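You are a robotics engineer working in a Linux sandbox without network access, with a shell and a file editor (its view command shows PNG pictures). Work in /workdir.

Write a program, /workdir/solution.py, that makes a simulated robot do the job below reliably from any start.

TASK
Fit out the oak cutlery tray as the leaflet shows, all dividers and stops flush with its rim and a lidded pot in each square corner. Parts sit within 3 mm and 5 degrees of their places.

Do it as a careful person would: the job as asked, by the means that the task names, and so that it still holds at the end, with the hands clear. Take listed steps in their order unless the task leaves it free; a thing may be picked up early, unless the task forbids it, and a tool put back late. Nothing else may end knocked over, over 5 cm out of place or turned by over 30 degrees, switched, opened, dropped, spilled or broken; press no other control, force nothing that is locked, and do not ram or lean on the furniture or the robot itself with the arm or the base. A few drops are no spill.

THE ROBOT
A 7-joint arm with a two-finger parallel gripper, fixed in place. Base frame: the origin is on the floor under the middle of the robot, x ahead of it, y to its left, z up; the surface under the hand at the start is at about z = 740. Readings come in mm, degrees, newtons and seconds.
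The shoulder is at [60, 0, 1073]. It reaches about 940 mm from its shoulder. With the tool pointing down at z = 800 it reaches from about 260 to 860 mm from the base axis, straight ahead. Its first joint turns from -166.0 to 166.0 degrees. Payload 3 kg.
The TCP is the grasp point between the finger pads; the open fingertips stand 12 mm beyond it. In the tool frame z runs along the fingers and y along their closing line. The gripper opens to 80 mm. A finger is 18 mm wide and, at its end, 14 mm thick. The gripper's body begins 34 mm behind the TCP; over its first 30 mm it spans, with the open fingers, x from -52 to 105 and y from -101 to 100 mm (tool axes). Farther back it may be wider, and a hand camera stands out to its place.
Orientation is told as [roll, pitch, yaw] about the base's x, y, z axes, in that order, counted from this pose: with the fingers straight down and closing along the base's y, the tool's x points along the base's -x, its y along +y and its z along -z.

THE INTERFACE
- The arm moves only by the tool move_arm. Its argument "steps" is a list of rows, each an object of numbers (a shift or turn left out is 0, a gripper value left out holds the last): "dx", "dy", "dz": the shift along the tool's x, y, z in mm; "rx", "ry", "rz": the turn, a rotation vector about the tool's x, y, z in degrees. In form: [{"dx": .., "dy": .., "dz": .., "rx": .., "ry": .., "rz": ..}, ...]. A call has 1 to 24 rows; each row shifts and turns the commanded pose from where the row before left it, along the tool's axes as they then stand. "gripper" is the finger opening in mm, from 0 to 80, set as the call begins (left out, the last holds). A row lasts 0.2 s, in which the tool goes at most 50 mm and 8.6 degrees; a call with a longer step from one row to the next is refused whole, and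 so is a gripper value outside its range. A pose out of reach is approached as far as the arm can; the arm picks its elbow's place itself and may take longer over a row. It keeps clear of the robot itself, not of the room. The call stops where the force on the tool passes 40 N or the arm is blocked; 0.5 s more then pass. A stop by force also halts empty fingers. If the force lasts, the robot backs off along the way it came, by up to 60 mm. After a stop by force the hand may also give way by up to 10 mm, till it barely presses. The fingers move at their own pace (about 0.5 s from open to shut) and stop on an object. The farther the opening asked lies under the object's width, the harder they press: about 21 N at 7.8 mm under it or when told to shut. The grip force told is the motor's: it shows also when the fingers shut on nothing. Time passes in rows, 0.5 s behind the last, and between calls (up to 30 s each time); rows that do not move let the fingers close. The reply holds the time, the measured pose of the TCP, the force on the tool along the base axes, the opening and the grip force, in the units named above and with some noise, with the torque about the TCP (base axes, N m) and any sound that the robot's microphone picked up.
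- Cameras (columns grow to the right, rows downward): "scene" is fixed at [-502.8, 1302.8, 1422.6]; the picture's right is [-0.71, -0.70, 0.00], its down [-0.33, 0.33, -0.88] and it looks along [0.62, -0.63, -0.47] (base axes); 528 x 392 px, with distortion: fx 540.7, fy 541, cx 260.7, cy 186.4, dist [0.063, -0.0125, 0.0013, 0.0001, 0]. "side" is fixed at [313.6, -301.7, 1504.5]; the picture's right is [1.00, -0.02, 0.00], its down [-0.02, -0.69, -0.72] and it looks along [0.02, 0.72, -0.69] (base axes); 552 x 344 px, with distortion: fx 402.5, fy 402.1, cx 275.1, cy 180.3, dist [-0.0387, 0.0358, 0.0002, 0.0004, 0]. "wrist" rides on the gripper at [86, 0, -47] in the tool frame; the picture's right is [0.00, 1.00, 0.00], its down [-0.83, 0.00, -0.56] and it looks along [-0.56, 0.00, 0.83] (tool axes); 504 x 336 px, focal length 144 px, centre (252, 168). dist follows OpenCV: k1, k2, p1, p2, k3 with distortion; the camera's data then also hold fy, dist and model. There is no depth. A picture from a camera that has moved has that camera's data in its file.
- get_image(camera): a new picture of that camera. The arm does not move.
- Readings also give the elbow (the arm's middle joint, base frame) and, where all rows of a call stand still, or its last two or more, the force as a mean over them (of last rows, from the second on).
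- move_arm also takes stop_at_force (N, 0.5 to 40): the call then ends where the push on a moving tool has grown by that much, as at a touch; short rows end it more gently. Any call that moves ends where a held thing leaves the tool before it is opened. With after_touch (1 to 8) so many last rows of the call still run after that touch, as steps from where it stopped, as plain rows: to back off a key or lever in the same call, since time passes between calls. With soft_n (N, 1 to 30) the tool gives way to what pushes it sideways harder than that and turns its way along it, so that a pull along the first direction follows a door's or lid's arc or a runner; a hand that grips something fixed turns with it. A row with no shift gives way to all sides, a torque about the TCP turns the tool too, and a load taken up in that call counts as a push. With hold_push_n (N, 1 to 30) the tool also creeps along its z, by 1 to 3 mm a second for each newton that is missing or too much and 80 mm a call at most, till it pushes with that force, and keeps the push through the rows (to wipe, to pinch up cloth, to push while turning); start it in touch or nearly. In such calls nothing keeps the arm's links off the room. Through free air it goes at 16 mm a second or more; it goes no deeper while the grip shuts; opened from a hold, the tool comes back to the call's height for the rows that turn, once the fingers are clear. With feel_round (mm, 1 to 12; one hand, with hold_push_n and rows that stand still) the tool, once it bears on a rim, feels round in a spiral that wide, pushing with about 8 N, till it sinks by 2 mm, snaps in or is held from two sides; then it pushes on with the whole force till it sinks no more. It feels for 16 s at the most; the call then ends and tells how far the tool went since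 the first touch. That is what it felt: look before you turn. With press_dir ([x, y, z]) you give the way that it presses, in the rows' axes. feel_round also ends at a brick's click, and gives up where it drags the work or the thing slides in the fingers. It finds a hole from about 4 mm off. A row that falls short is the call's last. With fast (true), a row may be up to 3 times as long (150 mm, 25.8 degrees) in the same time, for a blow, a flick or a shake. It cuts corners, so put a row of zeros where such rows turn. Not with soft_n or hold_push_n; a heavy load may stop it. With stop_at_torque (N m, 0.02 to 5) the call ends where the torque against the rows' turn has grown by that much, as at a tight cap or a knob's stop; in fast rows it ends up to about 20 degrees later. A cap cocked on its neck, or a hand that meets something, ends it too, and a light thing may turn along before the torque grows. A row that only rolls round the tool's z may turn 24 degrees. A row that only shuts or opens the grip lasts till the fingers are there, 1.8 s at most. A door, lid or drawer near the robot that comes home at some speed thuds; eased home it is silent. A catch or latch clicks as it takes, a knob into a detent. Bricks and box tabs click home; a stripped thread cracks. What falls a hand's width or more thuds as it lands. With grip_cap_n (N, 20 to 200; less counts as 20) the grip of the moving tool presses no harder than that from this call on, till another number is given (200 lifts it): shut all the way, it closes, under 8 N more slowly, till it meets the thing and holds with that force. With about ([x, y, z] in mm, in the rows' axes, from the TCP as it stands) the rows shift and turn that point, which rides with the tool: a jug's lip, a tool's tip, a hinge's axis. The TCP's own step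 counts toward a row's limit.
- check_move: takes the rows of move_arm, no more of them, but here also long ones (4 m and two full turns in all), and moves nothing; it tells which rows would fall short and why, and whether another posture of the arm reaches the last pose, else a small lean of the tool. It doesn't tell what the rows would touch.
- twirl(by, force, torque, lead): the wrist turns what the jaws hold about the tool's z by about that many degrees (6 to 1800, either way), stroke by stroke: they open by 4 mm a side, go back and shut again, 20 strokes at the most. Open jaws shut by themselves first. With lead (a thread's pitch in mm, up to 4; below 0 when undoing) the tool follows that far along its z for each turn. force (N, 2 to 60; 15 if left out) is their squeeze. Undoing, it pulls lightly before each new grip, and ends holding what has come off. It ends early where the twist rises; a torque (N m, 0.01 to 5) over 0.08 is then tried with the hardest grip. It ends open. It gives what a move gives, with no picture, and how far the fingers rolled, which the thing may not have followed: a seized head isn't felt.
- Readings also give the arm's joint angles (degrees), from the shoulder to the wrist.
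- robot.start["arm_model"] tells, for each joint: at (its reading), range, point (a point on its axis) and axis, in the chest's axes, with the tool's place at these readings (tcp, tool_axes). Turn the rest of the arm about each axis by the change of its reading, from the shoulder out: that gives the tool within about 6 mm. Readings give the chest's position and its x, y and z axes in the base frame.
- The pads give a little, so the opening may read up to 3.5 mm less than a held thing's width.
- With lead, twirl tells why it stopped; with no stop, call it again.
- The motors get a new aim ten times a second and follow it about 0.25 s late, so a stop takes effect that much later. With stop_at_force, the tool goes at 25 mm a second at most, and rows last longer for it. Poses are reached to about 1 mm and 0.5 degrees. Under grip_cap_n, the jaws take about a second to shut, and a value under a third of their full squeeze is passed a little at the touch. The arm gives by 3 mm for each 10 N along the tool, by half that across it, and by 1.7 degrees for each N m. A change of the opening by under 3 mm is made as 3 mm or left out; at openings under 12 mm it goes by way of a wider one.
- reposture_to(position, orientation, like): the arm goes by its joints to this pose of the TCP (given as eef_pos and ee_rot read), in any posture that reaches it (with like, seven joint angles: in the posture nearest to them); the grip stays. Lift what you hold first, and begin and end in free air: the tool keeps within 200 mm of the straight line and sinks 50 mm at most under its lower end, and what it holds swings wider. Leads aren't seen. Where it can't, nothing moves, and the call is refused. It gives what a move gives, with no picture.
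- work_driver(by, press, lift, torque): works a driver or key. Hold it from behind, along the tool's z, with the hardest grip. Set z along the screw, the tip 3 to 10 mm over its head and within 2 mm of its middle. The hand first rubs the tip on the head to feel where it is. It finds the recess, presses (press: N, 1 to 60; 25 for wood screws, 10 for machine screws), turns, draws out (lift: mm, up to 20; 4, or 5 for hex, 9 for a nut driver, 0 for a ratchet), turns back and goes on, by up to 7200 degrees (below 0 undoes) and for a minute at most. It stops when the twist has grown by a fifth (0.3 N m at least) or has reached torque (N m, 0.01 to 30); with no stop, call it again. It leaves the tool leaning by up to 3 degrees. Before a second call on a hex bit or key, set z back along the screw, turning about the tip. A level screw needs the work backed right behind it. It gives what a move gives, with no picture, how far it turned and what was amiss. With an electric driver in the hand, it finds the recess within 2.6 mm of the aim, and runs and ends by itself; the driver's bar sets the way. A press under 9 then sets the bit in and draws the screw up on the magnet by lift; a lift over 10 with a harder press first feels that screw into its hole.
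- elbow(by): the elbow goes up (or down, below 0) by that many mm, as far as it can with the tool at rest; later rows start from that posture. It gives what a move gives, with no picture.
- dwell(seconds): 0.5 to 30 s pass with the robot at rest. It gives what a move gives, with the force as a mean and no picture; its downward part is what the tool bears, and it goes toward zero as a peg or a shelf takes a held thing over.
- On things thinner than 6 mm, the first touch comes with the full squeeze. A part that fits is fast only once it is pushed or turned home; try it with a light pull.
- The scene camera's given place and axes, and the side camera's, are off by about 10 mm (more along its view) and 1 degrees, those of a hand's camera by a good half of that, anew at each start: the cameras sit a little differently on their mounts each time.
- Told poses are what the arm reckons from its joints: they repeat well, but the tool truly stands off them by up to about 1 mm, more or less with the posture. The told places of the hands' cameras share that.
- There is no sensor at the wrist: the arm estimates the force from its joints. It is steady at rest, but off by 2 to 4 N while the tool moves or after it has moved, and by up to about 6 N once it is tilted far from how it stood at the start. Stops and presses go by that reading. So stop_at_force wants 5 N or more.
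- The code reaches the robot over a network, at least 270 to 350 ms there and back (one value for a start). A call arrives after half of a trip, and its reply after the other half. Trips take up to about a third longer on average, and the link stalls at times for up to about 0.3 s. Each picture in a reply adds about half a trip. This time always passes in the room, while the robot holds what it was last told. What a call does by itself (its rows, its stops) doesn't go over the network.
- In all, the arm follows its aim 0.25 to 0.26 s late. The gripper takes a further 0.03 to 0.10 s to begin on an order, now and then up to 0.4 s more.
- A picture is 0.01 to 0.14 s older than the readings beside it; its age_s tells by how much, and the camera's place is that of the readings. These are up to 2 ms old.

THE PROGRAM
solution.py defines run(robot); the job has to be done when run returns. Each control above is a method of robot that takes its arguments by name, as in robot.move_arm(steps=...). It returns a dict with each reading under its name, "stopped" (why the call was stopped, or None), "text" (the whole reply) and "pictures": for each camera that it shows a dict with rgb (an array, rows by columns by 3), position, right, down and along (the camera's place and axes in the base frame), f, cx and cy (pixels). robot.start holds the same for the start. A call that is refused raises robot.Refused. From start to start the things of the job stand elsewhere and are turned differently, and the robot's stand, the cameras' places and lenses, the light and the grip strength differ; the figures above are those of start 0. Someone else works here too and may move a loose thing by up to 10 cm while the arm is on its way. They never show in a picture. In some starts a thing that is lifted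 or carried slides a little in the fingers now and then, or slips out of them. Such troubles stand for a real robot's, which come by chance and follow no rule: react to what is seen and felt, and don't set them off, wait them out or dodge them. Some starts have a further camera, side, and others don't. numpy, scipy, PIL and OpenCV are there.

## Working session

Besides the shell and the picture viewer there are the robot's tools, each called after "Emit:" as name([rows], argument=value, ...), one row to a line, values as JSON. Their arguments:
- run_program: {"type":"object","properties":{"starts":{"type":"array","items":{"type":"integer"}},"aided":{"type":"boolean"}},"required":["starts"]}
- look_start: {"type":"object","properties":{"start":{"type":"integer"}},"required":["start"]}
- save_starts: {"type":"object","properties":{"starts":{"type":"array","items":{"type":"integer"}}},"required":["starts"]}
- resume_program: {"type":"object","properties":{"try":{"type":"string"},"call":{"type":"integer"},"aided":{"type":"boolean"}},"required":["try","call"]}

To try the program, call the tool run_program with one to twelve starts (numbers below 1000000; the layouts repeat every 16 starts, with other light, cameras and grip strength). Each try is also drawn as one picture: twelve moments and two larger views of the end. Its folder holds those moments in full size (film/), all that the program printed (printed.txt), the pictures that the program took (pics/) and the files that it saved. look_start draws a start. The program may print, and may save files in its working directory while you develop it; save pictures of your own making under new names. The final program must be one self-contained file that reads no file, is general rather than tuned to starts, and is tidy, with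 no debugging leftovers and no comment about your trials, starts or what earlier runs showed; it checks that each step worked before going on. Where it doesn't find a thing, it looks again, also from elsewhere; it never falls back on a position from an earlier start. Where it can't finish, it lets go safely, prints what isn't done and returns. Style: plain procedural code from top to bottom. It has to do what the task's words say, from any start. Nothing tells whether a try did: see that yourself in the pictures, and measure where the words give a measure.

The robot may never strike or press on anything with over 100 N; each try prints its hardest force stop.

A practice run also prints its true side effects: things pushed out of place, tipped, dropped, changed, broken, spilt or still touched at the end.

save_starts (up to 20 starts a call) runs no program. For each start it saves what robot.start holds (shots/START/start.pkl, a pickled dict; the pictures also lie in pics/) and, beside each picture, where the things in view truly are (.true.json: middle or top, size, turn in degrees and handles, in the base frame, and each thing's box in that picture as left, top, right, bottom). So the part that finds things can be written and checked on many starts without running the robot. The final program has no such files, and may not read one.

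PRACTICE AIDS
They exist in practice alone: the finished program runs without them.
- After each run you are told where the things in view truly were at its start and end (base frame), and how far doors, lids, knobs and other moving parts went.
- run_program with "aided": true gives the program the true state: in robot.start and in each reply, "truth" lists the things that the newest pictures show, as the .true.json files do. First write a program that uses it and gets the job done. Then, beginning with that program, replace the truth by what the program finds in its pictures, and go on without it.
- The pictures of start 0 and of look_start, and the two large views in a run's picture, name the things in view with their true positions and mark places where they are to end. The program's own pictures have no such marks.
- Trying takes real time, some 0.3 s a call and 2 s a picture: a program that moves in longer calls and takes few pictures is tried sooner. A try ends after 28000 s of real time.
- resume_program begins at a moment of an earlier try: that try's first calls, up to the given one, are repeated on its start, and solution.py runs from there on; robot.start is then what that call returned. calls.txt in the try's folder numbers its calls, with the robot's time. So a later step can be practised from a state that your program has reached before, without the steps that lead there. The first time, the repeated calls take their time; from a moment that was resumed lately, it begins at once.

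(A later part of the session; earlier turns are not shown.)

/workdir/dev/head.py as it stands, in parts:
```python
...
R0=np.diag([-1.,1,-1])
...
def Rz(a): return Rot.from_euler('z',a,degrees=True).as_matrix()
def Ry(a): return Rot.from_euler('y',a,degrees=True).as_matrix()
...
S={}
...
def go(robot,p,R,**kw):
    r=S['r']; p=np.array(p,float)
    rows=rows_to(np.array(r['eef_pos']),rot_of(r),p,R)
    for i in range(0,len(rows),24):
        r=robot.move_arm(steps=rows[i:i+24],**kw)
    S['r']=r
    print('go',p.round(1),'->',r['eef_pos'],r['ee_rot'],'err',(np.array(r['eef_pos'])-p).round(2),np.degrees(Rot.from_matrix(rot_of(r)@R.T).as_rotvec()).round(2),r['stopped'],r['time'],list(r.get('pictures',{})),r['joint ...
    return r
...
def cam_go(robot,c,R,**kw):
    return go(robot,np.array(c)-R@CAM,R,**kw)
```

View /workdir/dev/a.png

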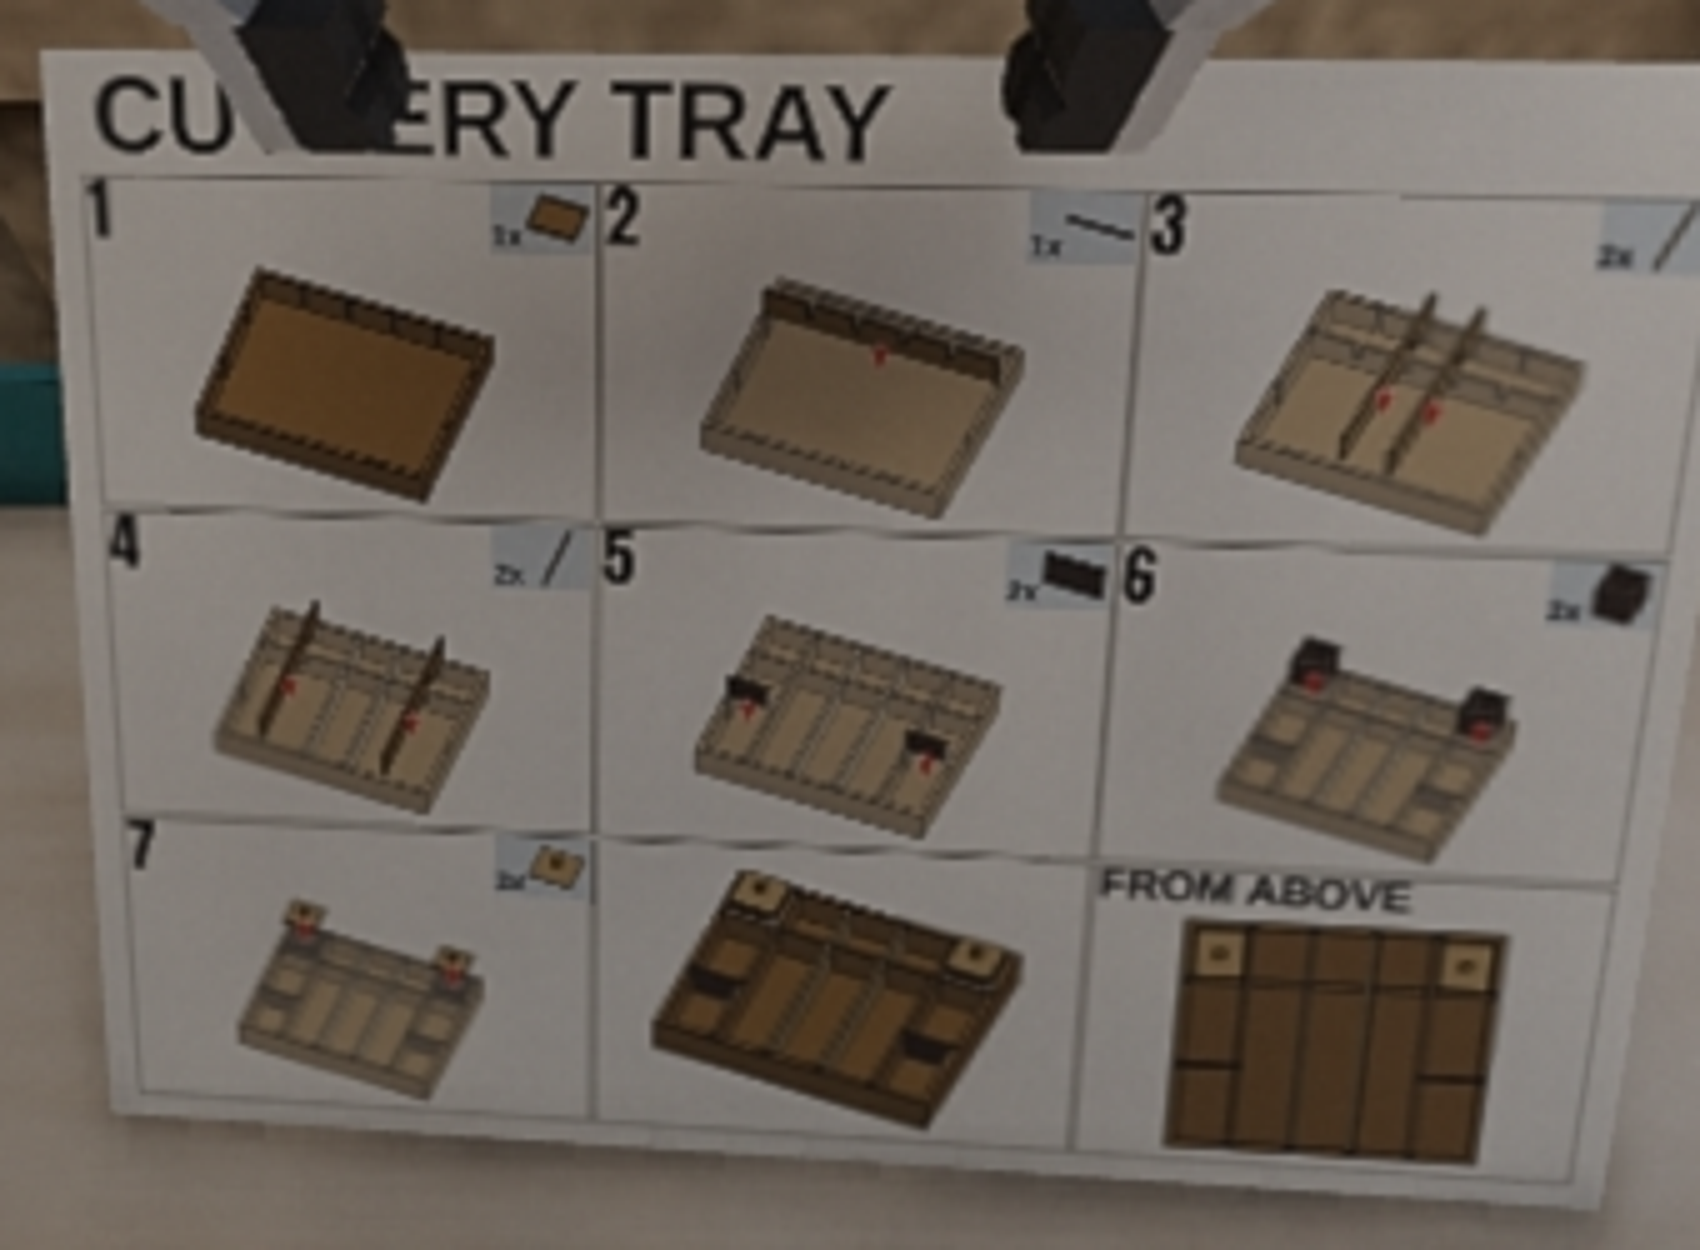

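```bash
cd /workdir; cat dev/head.py > solution.py; cat >> solution.py <<'E'
LOG=[]
def snap(robot,tag):
    robot.dwell(seconds=0.5)
    r=robot.dwell(seconds=0.5); S['r']=r
    g=robot.get_image(camera='wrist')
    LOG.append(dict(tag=tag,r={k:v for k,v in r.items()},pic=g['pictures']['wrist'],truth=g.get('truth')))
    pickle.dump(LOG,open('log.pkl','wb'))
def run(robot):
    S['r']=robot.start
    T=np.array([505,150,740.]); Rt=Rz(-90)
    def W(x,y,z): return T+Rt@np.array([x,y,z])
    r=go(robot,W(0,0,250),R0); print(r.keys())
    for i in range(3):
        r=robot.move_arm(steps=[{}]); print('zero',r['time'],r['eef_pos'],r['ee_rot'],r['ft_force'])
    for k in ('dx','dy','dz','rz','ry'):
      for sg in (1,-1):
        for i in range(4):
            r=robot.move_arm(steps=[{k:sg*(0.3 if k[0]=='d' else 0.1)}]); print(k,sg,r['time'],r['eef_pos'],r['ee_rot'],r['ft_force'])
    S['r']=r
    for (x,y,z,yaw,pitch) in [(0,-100,260,0,0),(0,-120,170,0,0),(-100,-130,130,0,0),(100,-130,130,0,0),(100,50,115,0,0),(-100,50,115,0,0),
        (-294,-140,200,0,0),(-294,-160,130,0,0),(-294,0,130,0,0),(-200,0,130,90,0),(-150,0,130,90,0),(-90,0,115,90,0),(-90,90,115,90,0),(130,0,220,90,0),(300,0,130,90,0),
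        (0,0,250,0,0),(-400,0,130,-90,0),(-130,0,220,-90,0),(90,0,115,-90,0),(90,90,115,-90,0),(160,-100,120,-90,0),(226,-150,130,0,0),(350,-200,130,0,0),(400,-100,260,0,0),(307,-120,115,0,0),(336,40,130,0,0)]:
        cam_go(robot,W(x,y,z),Rz(yaw)@Ry(pitch)@R0)
        snap(robot,(x,y,z,yaw,pitch))
E
```

```text
(no output)
```

Emit:
run_program(starts=[10], aided=true)

```text
start 10: the program ran to its end; ended at 194 s after 148 calls; force stops 0; side effects: none; picture: runs/004_start10/film.png
truly, at the start (base frame, mm): cross divider middle [521.0, -75.0, 766.0], turned 0.0 degrees; housed divider middle [492.0, 468.0, 766.0], turned -90.0 degrees; plain divider middle [492.0, 375.0, 766.0], turned -90.0 degrees; plain divider middle [492.0, 515.0, 766.0], turned -90.0 degrees; housed divider middle [492.0, 422.0, 766.0], turned -90.0 degrees; lane stop middle [370.0, -150.0, 766.0], turned -90.0 degrees; walnut pot middle [605.0, -186.0, 768.0], turned -141.0 degrees; pot lid middle [442.0, -157.0, 753.0], turned -18.0 degrees; lane stop middle [370.0, -245.0, 766.0], turned -90.0 degrees; walnut pot middle [428.0, -349.0, 768.0], turned 90.0 degrees; pot lid middle [586.0, -293.0, 753.0], turned 62.0 degrees; oak cutlery tray middle [505.0, 150.0, 765.0], turned -90.0 degrees
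truly, at the end (base frame, mm): cross divider middle [521.0, -75.0, 766.0], turned 0.0 degrees; housed divider middle [492.0, 468.0, 766.0], turned -90.0 degrees; plain divider middle [492.0, 375.0, 766.0], turned -90.0 degrees; plain divider middle [492.0, 515.0, 766.0], turned -90.0 degrees; housed divider middle [492.0, 422.0, 766.0], turned -90.0 degrees; lane stop middle [370.0, -150.0, 766.0], turned -90.0 degrees; walnut pot middle [605.0, -186.0, 768.0], turned -141.0 degrees; pot lid middle [442.0, -157.0, 753.0], turned -18.0 degrees; lane stop middle [370.0, -245.0, 766.0], turned -90.0 degrees; walnut pot middle [428.0, -349.0, 768.0], turned 90.0 degrees; pot lid middle [586.0, -293.0, 753.0], turned 62.0 degrees; oak cutlery tray middle [505.0, 150.0, 765.0], turned -90.0 degrees; leaflet middle [839.0, 181.0, 873.0], turned -93.0 degrees
-0.2, 90.1] err [-0.1  0.   0. ] [ 0.2 -0.1  0.1] None 104.6 [] [30.6, 29.3, 10.1, 118.6, -9.0, 32.5, -43.0]
go [505. 326. 808.] -> [504.5, 325.4, 808.3] [0.3, 0.1, 89.7] err [-0.5 -0.6  0.3] [-0.1  0.3 -0.3] None 109.1 [] [26.0, 26.9, 9.4, 126.1, -9.0, 27.9, -47.2]
go [595. 326. 808.] -> [595.3, 326.5, 807.7] [-0.1, 0.0, 90.2] err [ 0.3  0.5 -0.3] [ 0.  -0.1  0.2] None 114.1 [] [22.7, 36.0, 8.9, 109.4, -9.2, 35.2, -52.9]
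go [505. 106. 913.] -> [504.9, 105.2, 912.9] [-0.4, -0.2, 90.2] err [-0.1 -0.8 -0.1] [ 0.2 -0.4  0.2] None 119.4 [] [4.9, 0.0, 8.4, 145.5, 0.1, 34.1, -77.0]
go [505. -64. 823.] -> [503.4, -63.9, 823.0] [0.4, -0.2, 89.9] err [-1.6  0.1  0. ] [ 0.2  0.4 -0.1] None 124.6 [] [-7.9, 13.0, -0.2, 146.7, 0.7, 20.7, -98.7]
go [591. 150. 943.] -> [590.7, 151.0, 942.6] [-0.3, 0.1, 0.3] err [-0.3  1.  -0.4] [-0.3  0.1  0.3] None 131.3 [] [17.2, 10.4, -1.3, 125.6, -0.1, 44.1, 15.8]
go [505. 464. 823.] -> [506.9, 464.3, 825.4] [-0.3, 0.4, -90.5] err [1.9 0.3 2.4] [ 0.4  0.3 -0.5] None 137.8 [] [73.1, 40.5, -29.2, 104.3, 28.8, 42.6, 118.6]
go [505. 194. 913.] -> [505.3, 195.0, 913.4] [0.3, -0.3, -90.0] err [0.3 1.  0.4] [-0.3 -0.3  0. ] None 144.1 [] [77.2, 6.9, -52.9, 139.7, 8.6, 36.2, 107.6]
go [505. -26. 808.] -> [504.2, -26.8, 807.5] [0.1, 0.5, -89.8] err [-0.8 -0.8 -0.5] [ 0.5 -0.1  0.2] None 149.4 [] [42.3, 21.3, -39.5, 145.0, 38.2, 22.7, 58.6]
go [595. -26. 808.] -> [595.2, -26.7, 807.7] [0.1, -0.1, -90.2] err [ 0.2 -0.7 -0.3] [-0.1 -0.1 -0.2] None 154.8 [] [38.5, 32.4, -38.4, 127.4, 38.6, 32.0, 60.9]
go [405. -96. 813.] -> [405.7, -96.2, 813.1] [-0.3, 0.1, -90.0] err [ 0.7 -0.2  0.1] [0.1 0.3 0. ] None 160.8 [] [42.1, 10.1, -49.7, 161.1, 32.0, 14.8, 51.7]
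go [441. -76. 823.] -> [440.3, -75.1, 822.9] [-0.4, 0.0, 0.2] err [-0.7  0.9 -0.1] [-0.4 -0.   0.2] None 168.2 [] [26.4, 8.0, -33.9, 157.8, 15.0, 16.0, -21.9]
go [ 391. -200.  823.] -> [390.8, -199.8, 822.5] [0.2, -0.2, -0.2] err [-0.2  0.2 -0.5] [ 0.2 -0.2 -0.2] None 173.7 [] [13.5, 8.9, -39.9, 157.5, 21.3, 16.6, -46.4]
go [ 491. -250.  953.] -> [490.5, -250.7, 952.1] [0.1, 0.1, 0.1] err [-0.5 -0.7 -0.9] [0.1 0.1 0.1] None 179.3 [] [17.0, 2.1, -47.2, 136.1, 2.3, 42.7, -32.0]
go [ 471. -157.  808.] -> [472.2, -157.5, 808.7] [0.1, 0.1, 0.1] err [ 1.2 -0.5  0.7] [0.1 0.1 0.1] None 185.0 [] [14.6, 17.8, -30.6, 146.7, 27.1, 20.0, -40.7]
go [ 631. -186.  823.] -> [630.7, -185.3, 823.8] [-0.3, 0.0, 0.1] err [-0.3  0.7  0.8] [-0.3 -0.   0.1] None 190.1 [] [10.8, 34.4, -28.9, 115.1, 26.5, 36.9, -35.5]
```

```bash
cd /workdir; head -50 runs/004_start10/printed.txt; python3 -c "
from PIL import Image
import pickle
L=pickle.load(open('runs/004_start10/log.pkl','rb'))
for j in range(0,len(L),9):
  M=Image.new('RGB',(504*3,336*3))
  for i,l in enumerate(L[j:j+9]): M.paste(Image.fromarray(l['pic']['rgb']),((i%3)*504,(i//3)*336))
  M.save(f'dev/b{j//9}.png')
print(L[0]['r'].keys())
"
```

```text
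go [505. 150. 990.] -> [505.4, 150.9, 991.3] [0.0, 0.0, 0.0] err [0.4 0.9 1.3] [0. 0. 0.] None 2.7 [] [32.6, -7.2, -13.8, 139.5, -2.4, 47.5, 20.4]
dict_keys(['stopped', 'text', 'time', 'eef_pos', 'ee_rot', 'ft_force', 'ft_torque', 'gripper_width', 'gripper_force', 'joint angles', 'elbow', "joints allow a turn about the tool's z of", 'chest position', 'chest axes', 'truth', 'pictures'])
zero 4.5 [504.8, 149.4, 990.0] [0.0, 0.0, 0.0] [0.7, -0.4, -0.6]
zero 5.6 [504.8, 149.5, 990.1] [0.0, 0.0, 0.0] [0.7, -0.4, -0.7]
zero 6.7 [504.8, 149.5, 990.1] [0.0, 0.0, 0.0] [0.7, -0.4, -0.7]
dx 1 7.8 [504.8, 149.5, 990.1] [0.0, 0.0, 0.0] [0.7, -0.4, -0.7]
dx 1 8.9 [504.8, 149.5, 990.1] [0.0, 0.0, 0.0] [0.7, -0.4, -0.7]
dx 1 10.0 [504.3, 150.3, 990.0] [0.0, 0.0, 0.0] [0.7, -0.8, -0.8]
dx 1 11.1 [503.6, 149.9, 990.1] [0.0, 0.0, 0.0] [0.1, -0.6, -0.9]
dx -1 12.1 [503.6, 149.9, 990.0] [0.0, 0.0, 0.0] [0.2, -0.6, -0.8]
dx -1 13.2 [504.5, 150.5, 989.7] [0.0, 0.0, 0.0] [0.4, -0.1, -1.4]
dx -1 14.3 [504.4, 150.4, 989.8] [0.0, 0.0, 0.0] [0.4, -0.1, -1.4]
dx -1 15.4 [504.9, 149.3, 989.8] [0.0, 0.0, 0.0] [0.1, 0.4, -1.3]
dy 1 16.5 [504.8, 149.4, 989.8] [0.0, 0.0, 0.0] [0.1, 0.4, -1.3]
dy 1 17.6 [505.2, 151.1, 989.8] [0.0, 0.0, 0.0] [-0.2, -0.3, -1.1]
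dy 1 18.8 [505.2, 150.9, 989.9] [0.0, 0.0, 0.0] [-0.2, -0.4, -1.0]
dy 1 19.9 [505.2, 150.9, 989.8] [0.0, 0.0, 0.0] [-0.2, -0.4, -1.1]
dy -1 21.1 [505.2, 150.9, 989.8] [0.0, 0.0, 0.0] [-0.2, -0.4, -1.1]
dy -1 22.1 [505.2, 150.9, 989.8] [0.0, 0.0, 0.0] [-0.2, -0.4, -1.2]
dy -1 23.2 [505.2, 150.9, 989.8] [0.0, 0.0, 0.0] [-0.2, -0.5, -1.1]
dy -1 24.2 [504.9, 150.1, 990.2] [0.0, 0.0, 0.0] [0.0, -0.4, -0.4]
dz 1 25.3 [504.9, 150.2, 990.3] [0.0, 0.0, 0.0] [0.0, -0.4, -0.4]
dz 1 26.4 [504.9, 150.2, 990.3] [0.0, 0.0, 0.0] [0.0, -0.3, -0.4]
dz 1 27.4 [504.9, 150.4, 989.1] [0.0, 0.0, 0.0] [0.6, -0.6, -0.6]
dz 1 28.5 [504.9, 150.4, 989.2] [0.0, 0.0, 0.0] [0.5, -0.7, -0.6]
dz -1 29.6 [504.9, 150.4, 989.2] [0.0, 0.0, 0.0] [0.5, -0.7, -0.6]
dz -1 30.7 [504.9, 150.4, 989.2] [0.0, 0.0, 0.0] [0.5, -0.7, -0.6]
dz -1 31.8 [505.0, 150.3, 990.3] [0.0, 0.0, 0.0] [0.3, -0.7, -0.8]
dz -1 32.9 [505.0, 150.3, 990.2] [0.0, 0.0, 0.0] [0.3, -0.7, -0.8]
rz 1 33.9 [505.0, 150.3, 990.2] [0.0, 0.0, 0.0] [0.2, -0.7, -0.8]
rz 1 35.1 [505.0, 150.3, 990.2] [0.0, 0.0, 0.0] [0.3, -0.7, -0.8]
rz 1 36.2 [505.0, 150.3, 990.2] [0.0, 0.0, 0.0] [0.3, -0.7, -0.8]
rz 1 37.3 [505.0, 150.2, 990.2] [0.0, 0.0, -0.5] [0.3, -0.7, -0.6]
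rz -1 38.3 [505.0, 150.3, 990.2] [0.0, 0.0, -0.5] [0.2, -0.7, -0.6]
rz -1 39.4 [505.0, 150.3, 990.2] [0.0, 0.0, -0.5] [0.3, -0.7, -0.6]
rz -1 40.5 [505.0, 150.3, 990.1] [0.0, 0.0, 0.0] [0.3, -0.7, -0.1]
rz -1 41.6 [505.0, 150.3, 990.1] [0.0, 0.0, 0.0] [0.3, -0.7, -0.1]
ry 1 42.6 [505.0, 150.2, 990.1] [0.0, 0.0, 0.0] [0.2, -0.7, -0.1]
ry 1 43.7 [505.0, 150.3, 990.1] [0.0, 0.0, 0.0] [0.2, -0.7, -0.2]
ry 1 44.8 [505.0, 150.2, 990.1] [0.0, 0.0, 0.0] [0.2, -0.7, -0.1]
ry 1 45.9 [505.2, 150.3, 990.3] [-0.2, 0.4, 0.0] [0.0, -1.1, -0.2]
ry -1 46.9 [505.0, 150.3, 990.1] [-0.3, 0.4, 0.0] [0.2, -1.1, -0.2]
ry -1 48.1 [504.8, 150.2, 990.0] [0.0, 0.0, 0.0] [-0.1, -0.2, 0.6]
ry -1 49.2 [505.0, 150.2, 990.1] [0.0, 0.0, 0.0] [0.0, -0.2, 0.5]
ry -1 50.2 [504.9, 150.2, 990.1] [0.0, 0.0, 0.0] [0.0, -0.2, 0.6]
go [491. 150. 953.] -> [491.6, 149.5, 953.5] [0.0, -0.1, 0.0] err [ 0.6 -0.5  0.5] [ 0.  -0.1  0. ] None 51.3 [] [32.4, -5.3, -13.4, 144.0, -1.9, 41.1, 20.5]
go [471. 150. 863.] -> [471.0, 150.3, 862.8] [0.0, 0.0, 0.0] err [ 0.   0.3 -0.2] [0. 0. 0.] None 56.1 [] [32.5, 5.0, -12.0, 149.5, 2.5, 25.6, 18.3]
go [461. 250. 823.] -> [460.9, 249.0, 822.9] [0.0, 0.0, 0.0] err [-0.1 -1.  -0.1] [0. 0. 0.] None 61.5 [] [41.3, 15.7, -8.5, 142.5, 6.2, 22.0, 27.4]
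go [461.  50. 823.] -> [461.4, 51.4, 822.7] [0.0, 0.0, 0.0] err [ 0.4  1.4 -0.3] [0. 0. 0.] None 67.5 [] [23.4, 8.6, -14.5, 154.9, 7.3, 16.9, 2.0]
go [641.  50. 808.] -> [640.7, 50.1, 807.9] [0.0, 0.0, 0.0] err [-0.3  0.1 -0.1] [0. 0. 0.] None 73.3 [] [18.0, 30.9, -12.5, 119.4, 12.5, 30.9, -3.6]
dict_keys(['stopped', 'text', 'time', 'eef_pos', 'ee_rot', 'ft_force', 'mean force', 'ft_torque', 'gripper_width', 'gripper_force', 'joint angles', 'elbow', 'chest position', 'chest axes', 'truth', 'pictures'])
```

View /workdir/dev/b0.png

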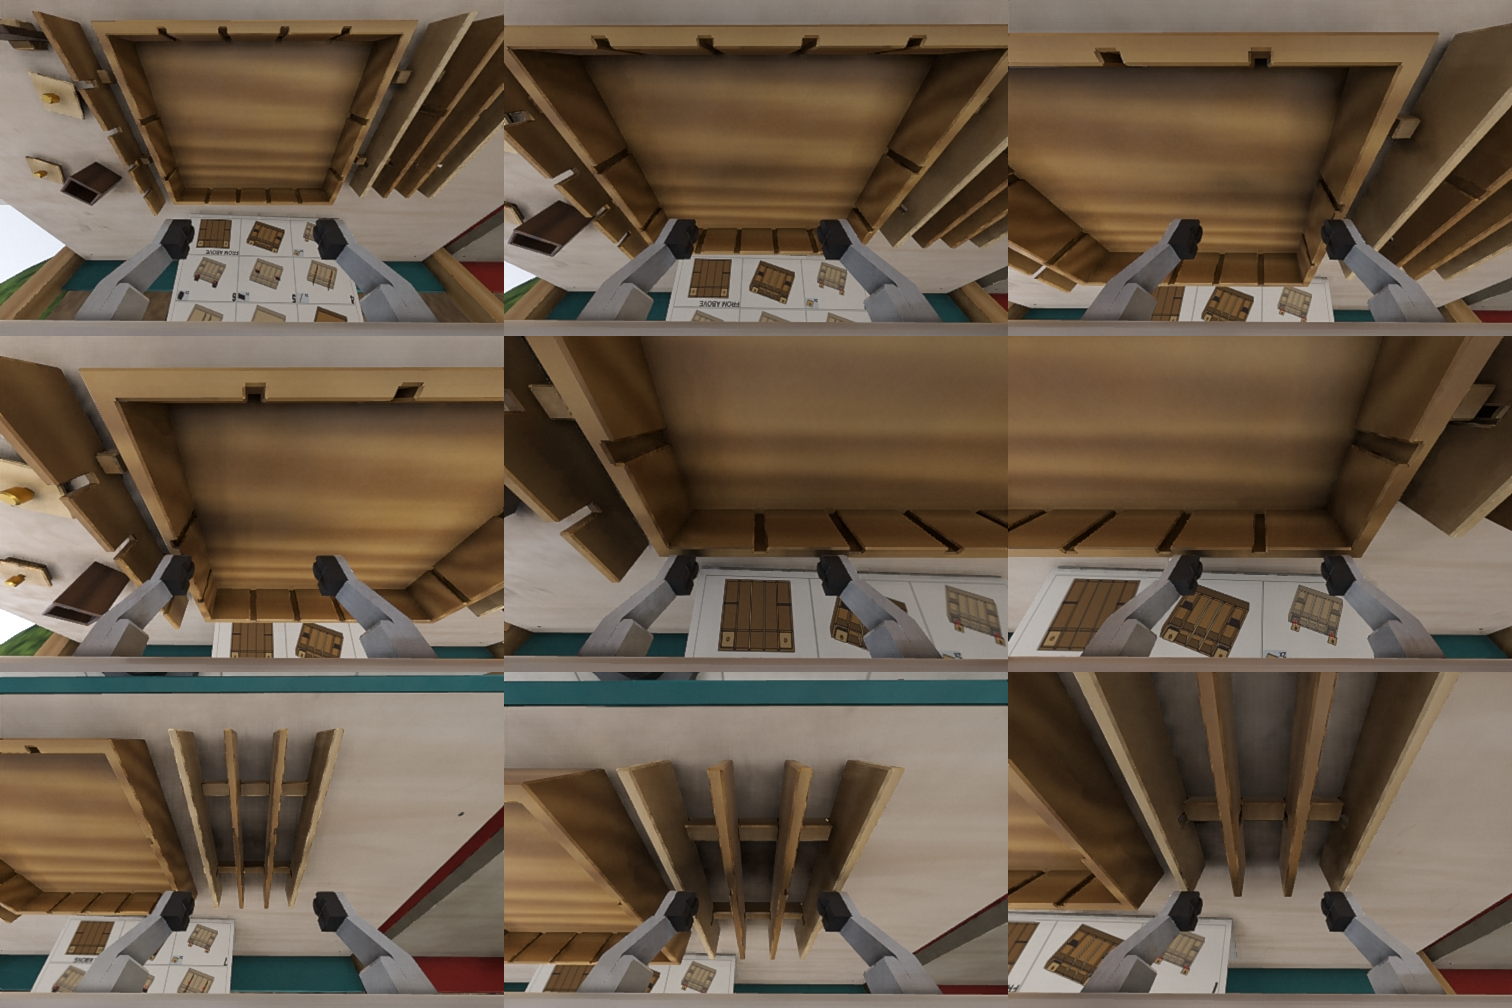

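View /workdir/dev/b1.png

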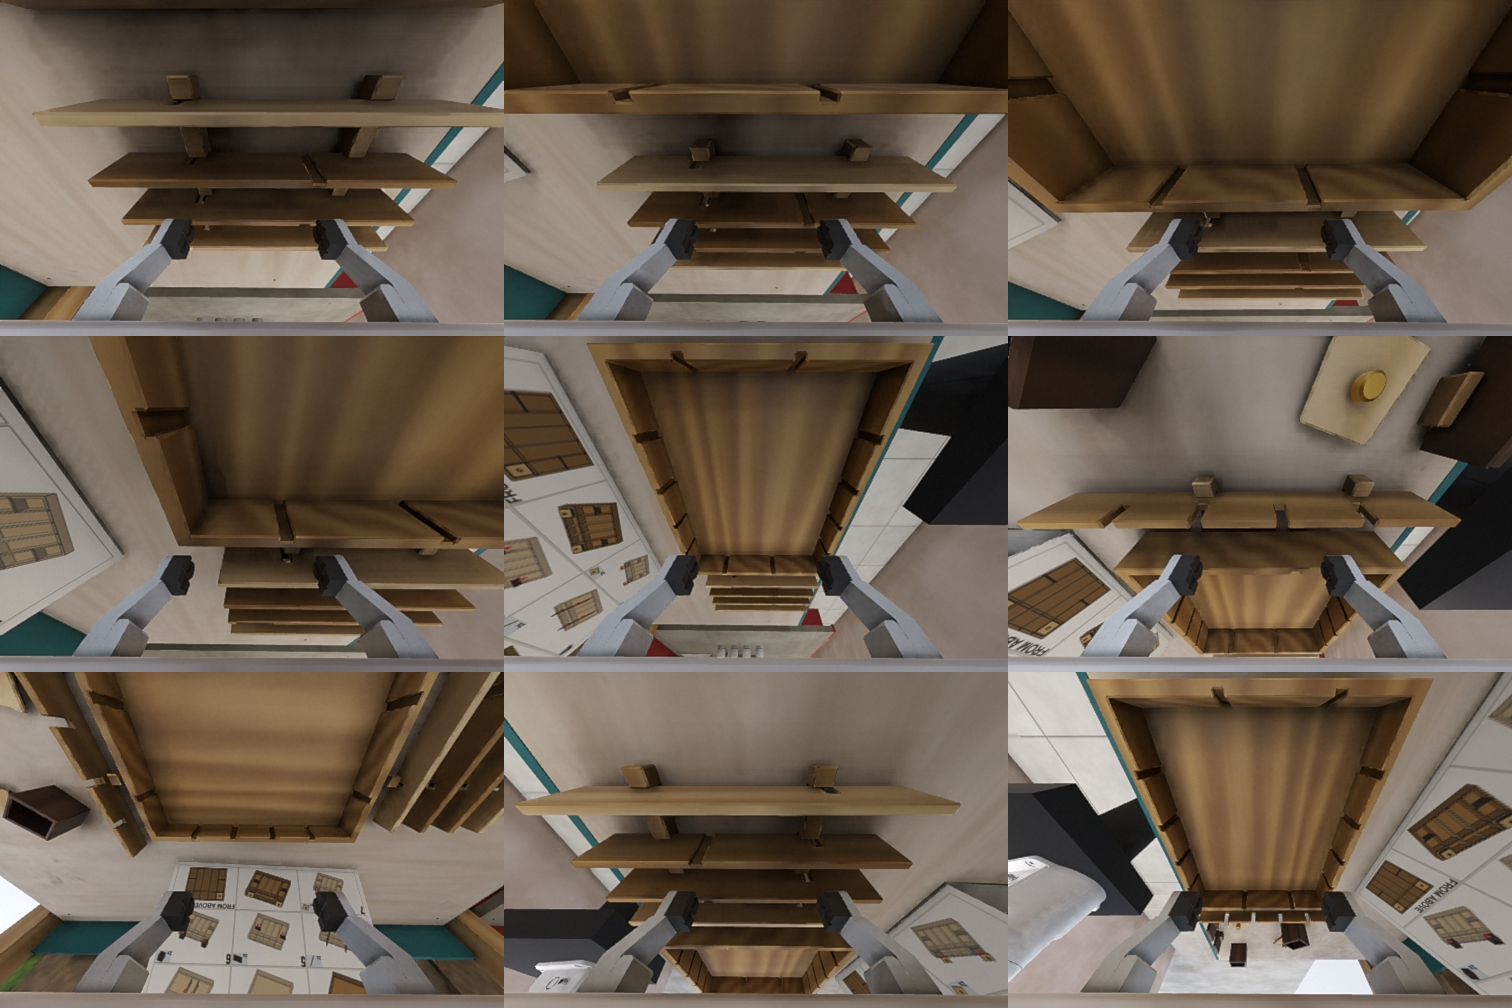

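View /workdir/dev/b2.png

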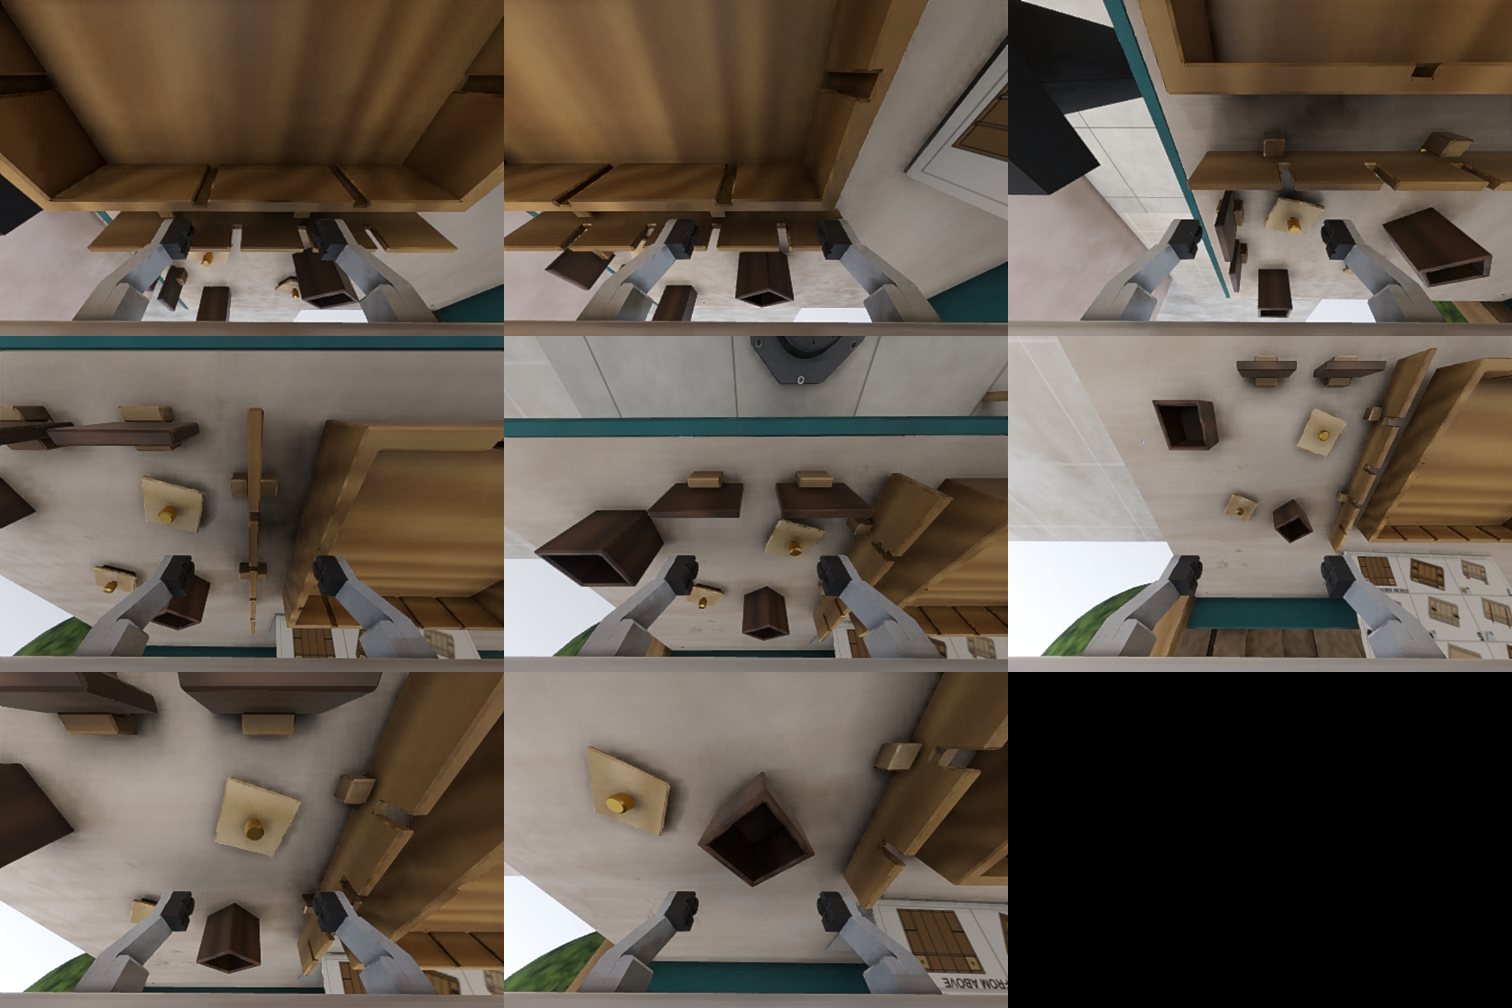

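```bash
cd /workdir; cat > dev/zoom.py <<'E'
import sys,pickle,numpy as np,cv2
from PIL import Image
def crops(items,out,cols=3,size=(560,420),gain=1.5):
    rows=(len(items)+cols-1)//cols
    M=Image.new('RGB',(size[0]*cols,size[1]*rows))
    for i,(img,cx,cy,w) in enumerate(items):
        h=w*size[1]/size[0]
        im=Image.fromarray(np.clip(img.astype(float)*gain,0,255).astype(np.uint8)).resize(size,Image.BICUBIC,box=(max(0,cx-w/2),max(0,cy-h/2),min(img.shape[1],cx+w/2),min(img.shape[0],cy+h/2)))
        M.paste(im,((i%cols)*size[0],(i//cols)*size[1]))
    M.save(out)
E
python3 -c "
import sys;sys.path.insert(0,'dev')
from zoom import *
L=pickle.load(open('runs/004_start10/log.pkl','rb'))
I=lambda i:L[i]['pic']['rgb']
crops([(I(2),252,57,56),(I(3),255,57,56),(I(4),140,112,80),(I(12),160,85,80),(I(9),310,170,80),(I(16),200,180,80),(I(20),280,175,80),(I(16),315,115,80),(I(24),255,150,120)],'dev/a.png')
"
```

```text
(no output)
```

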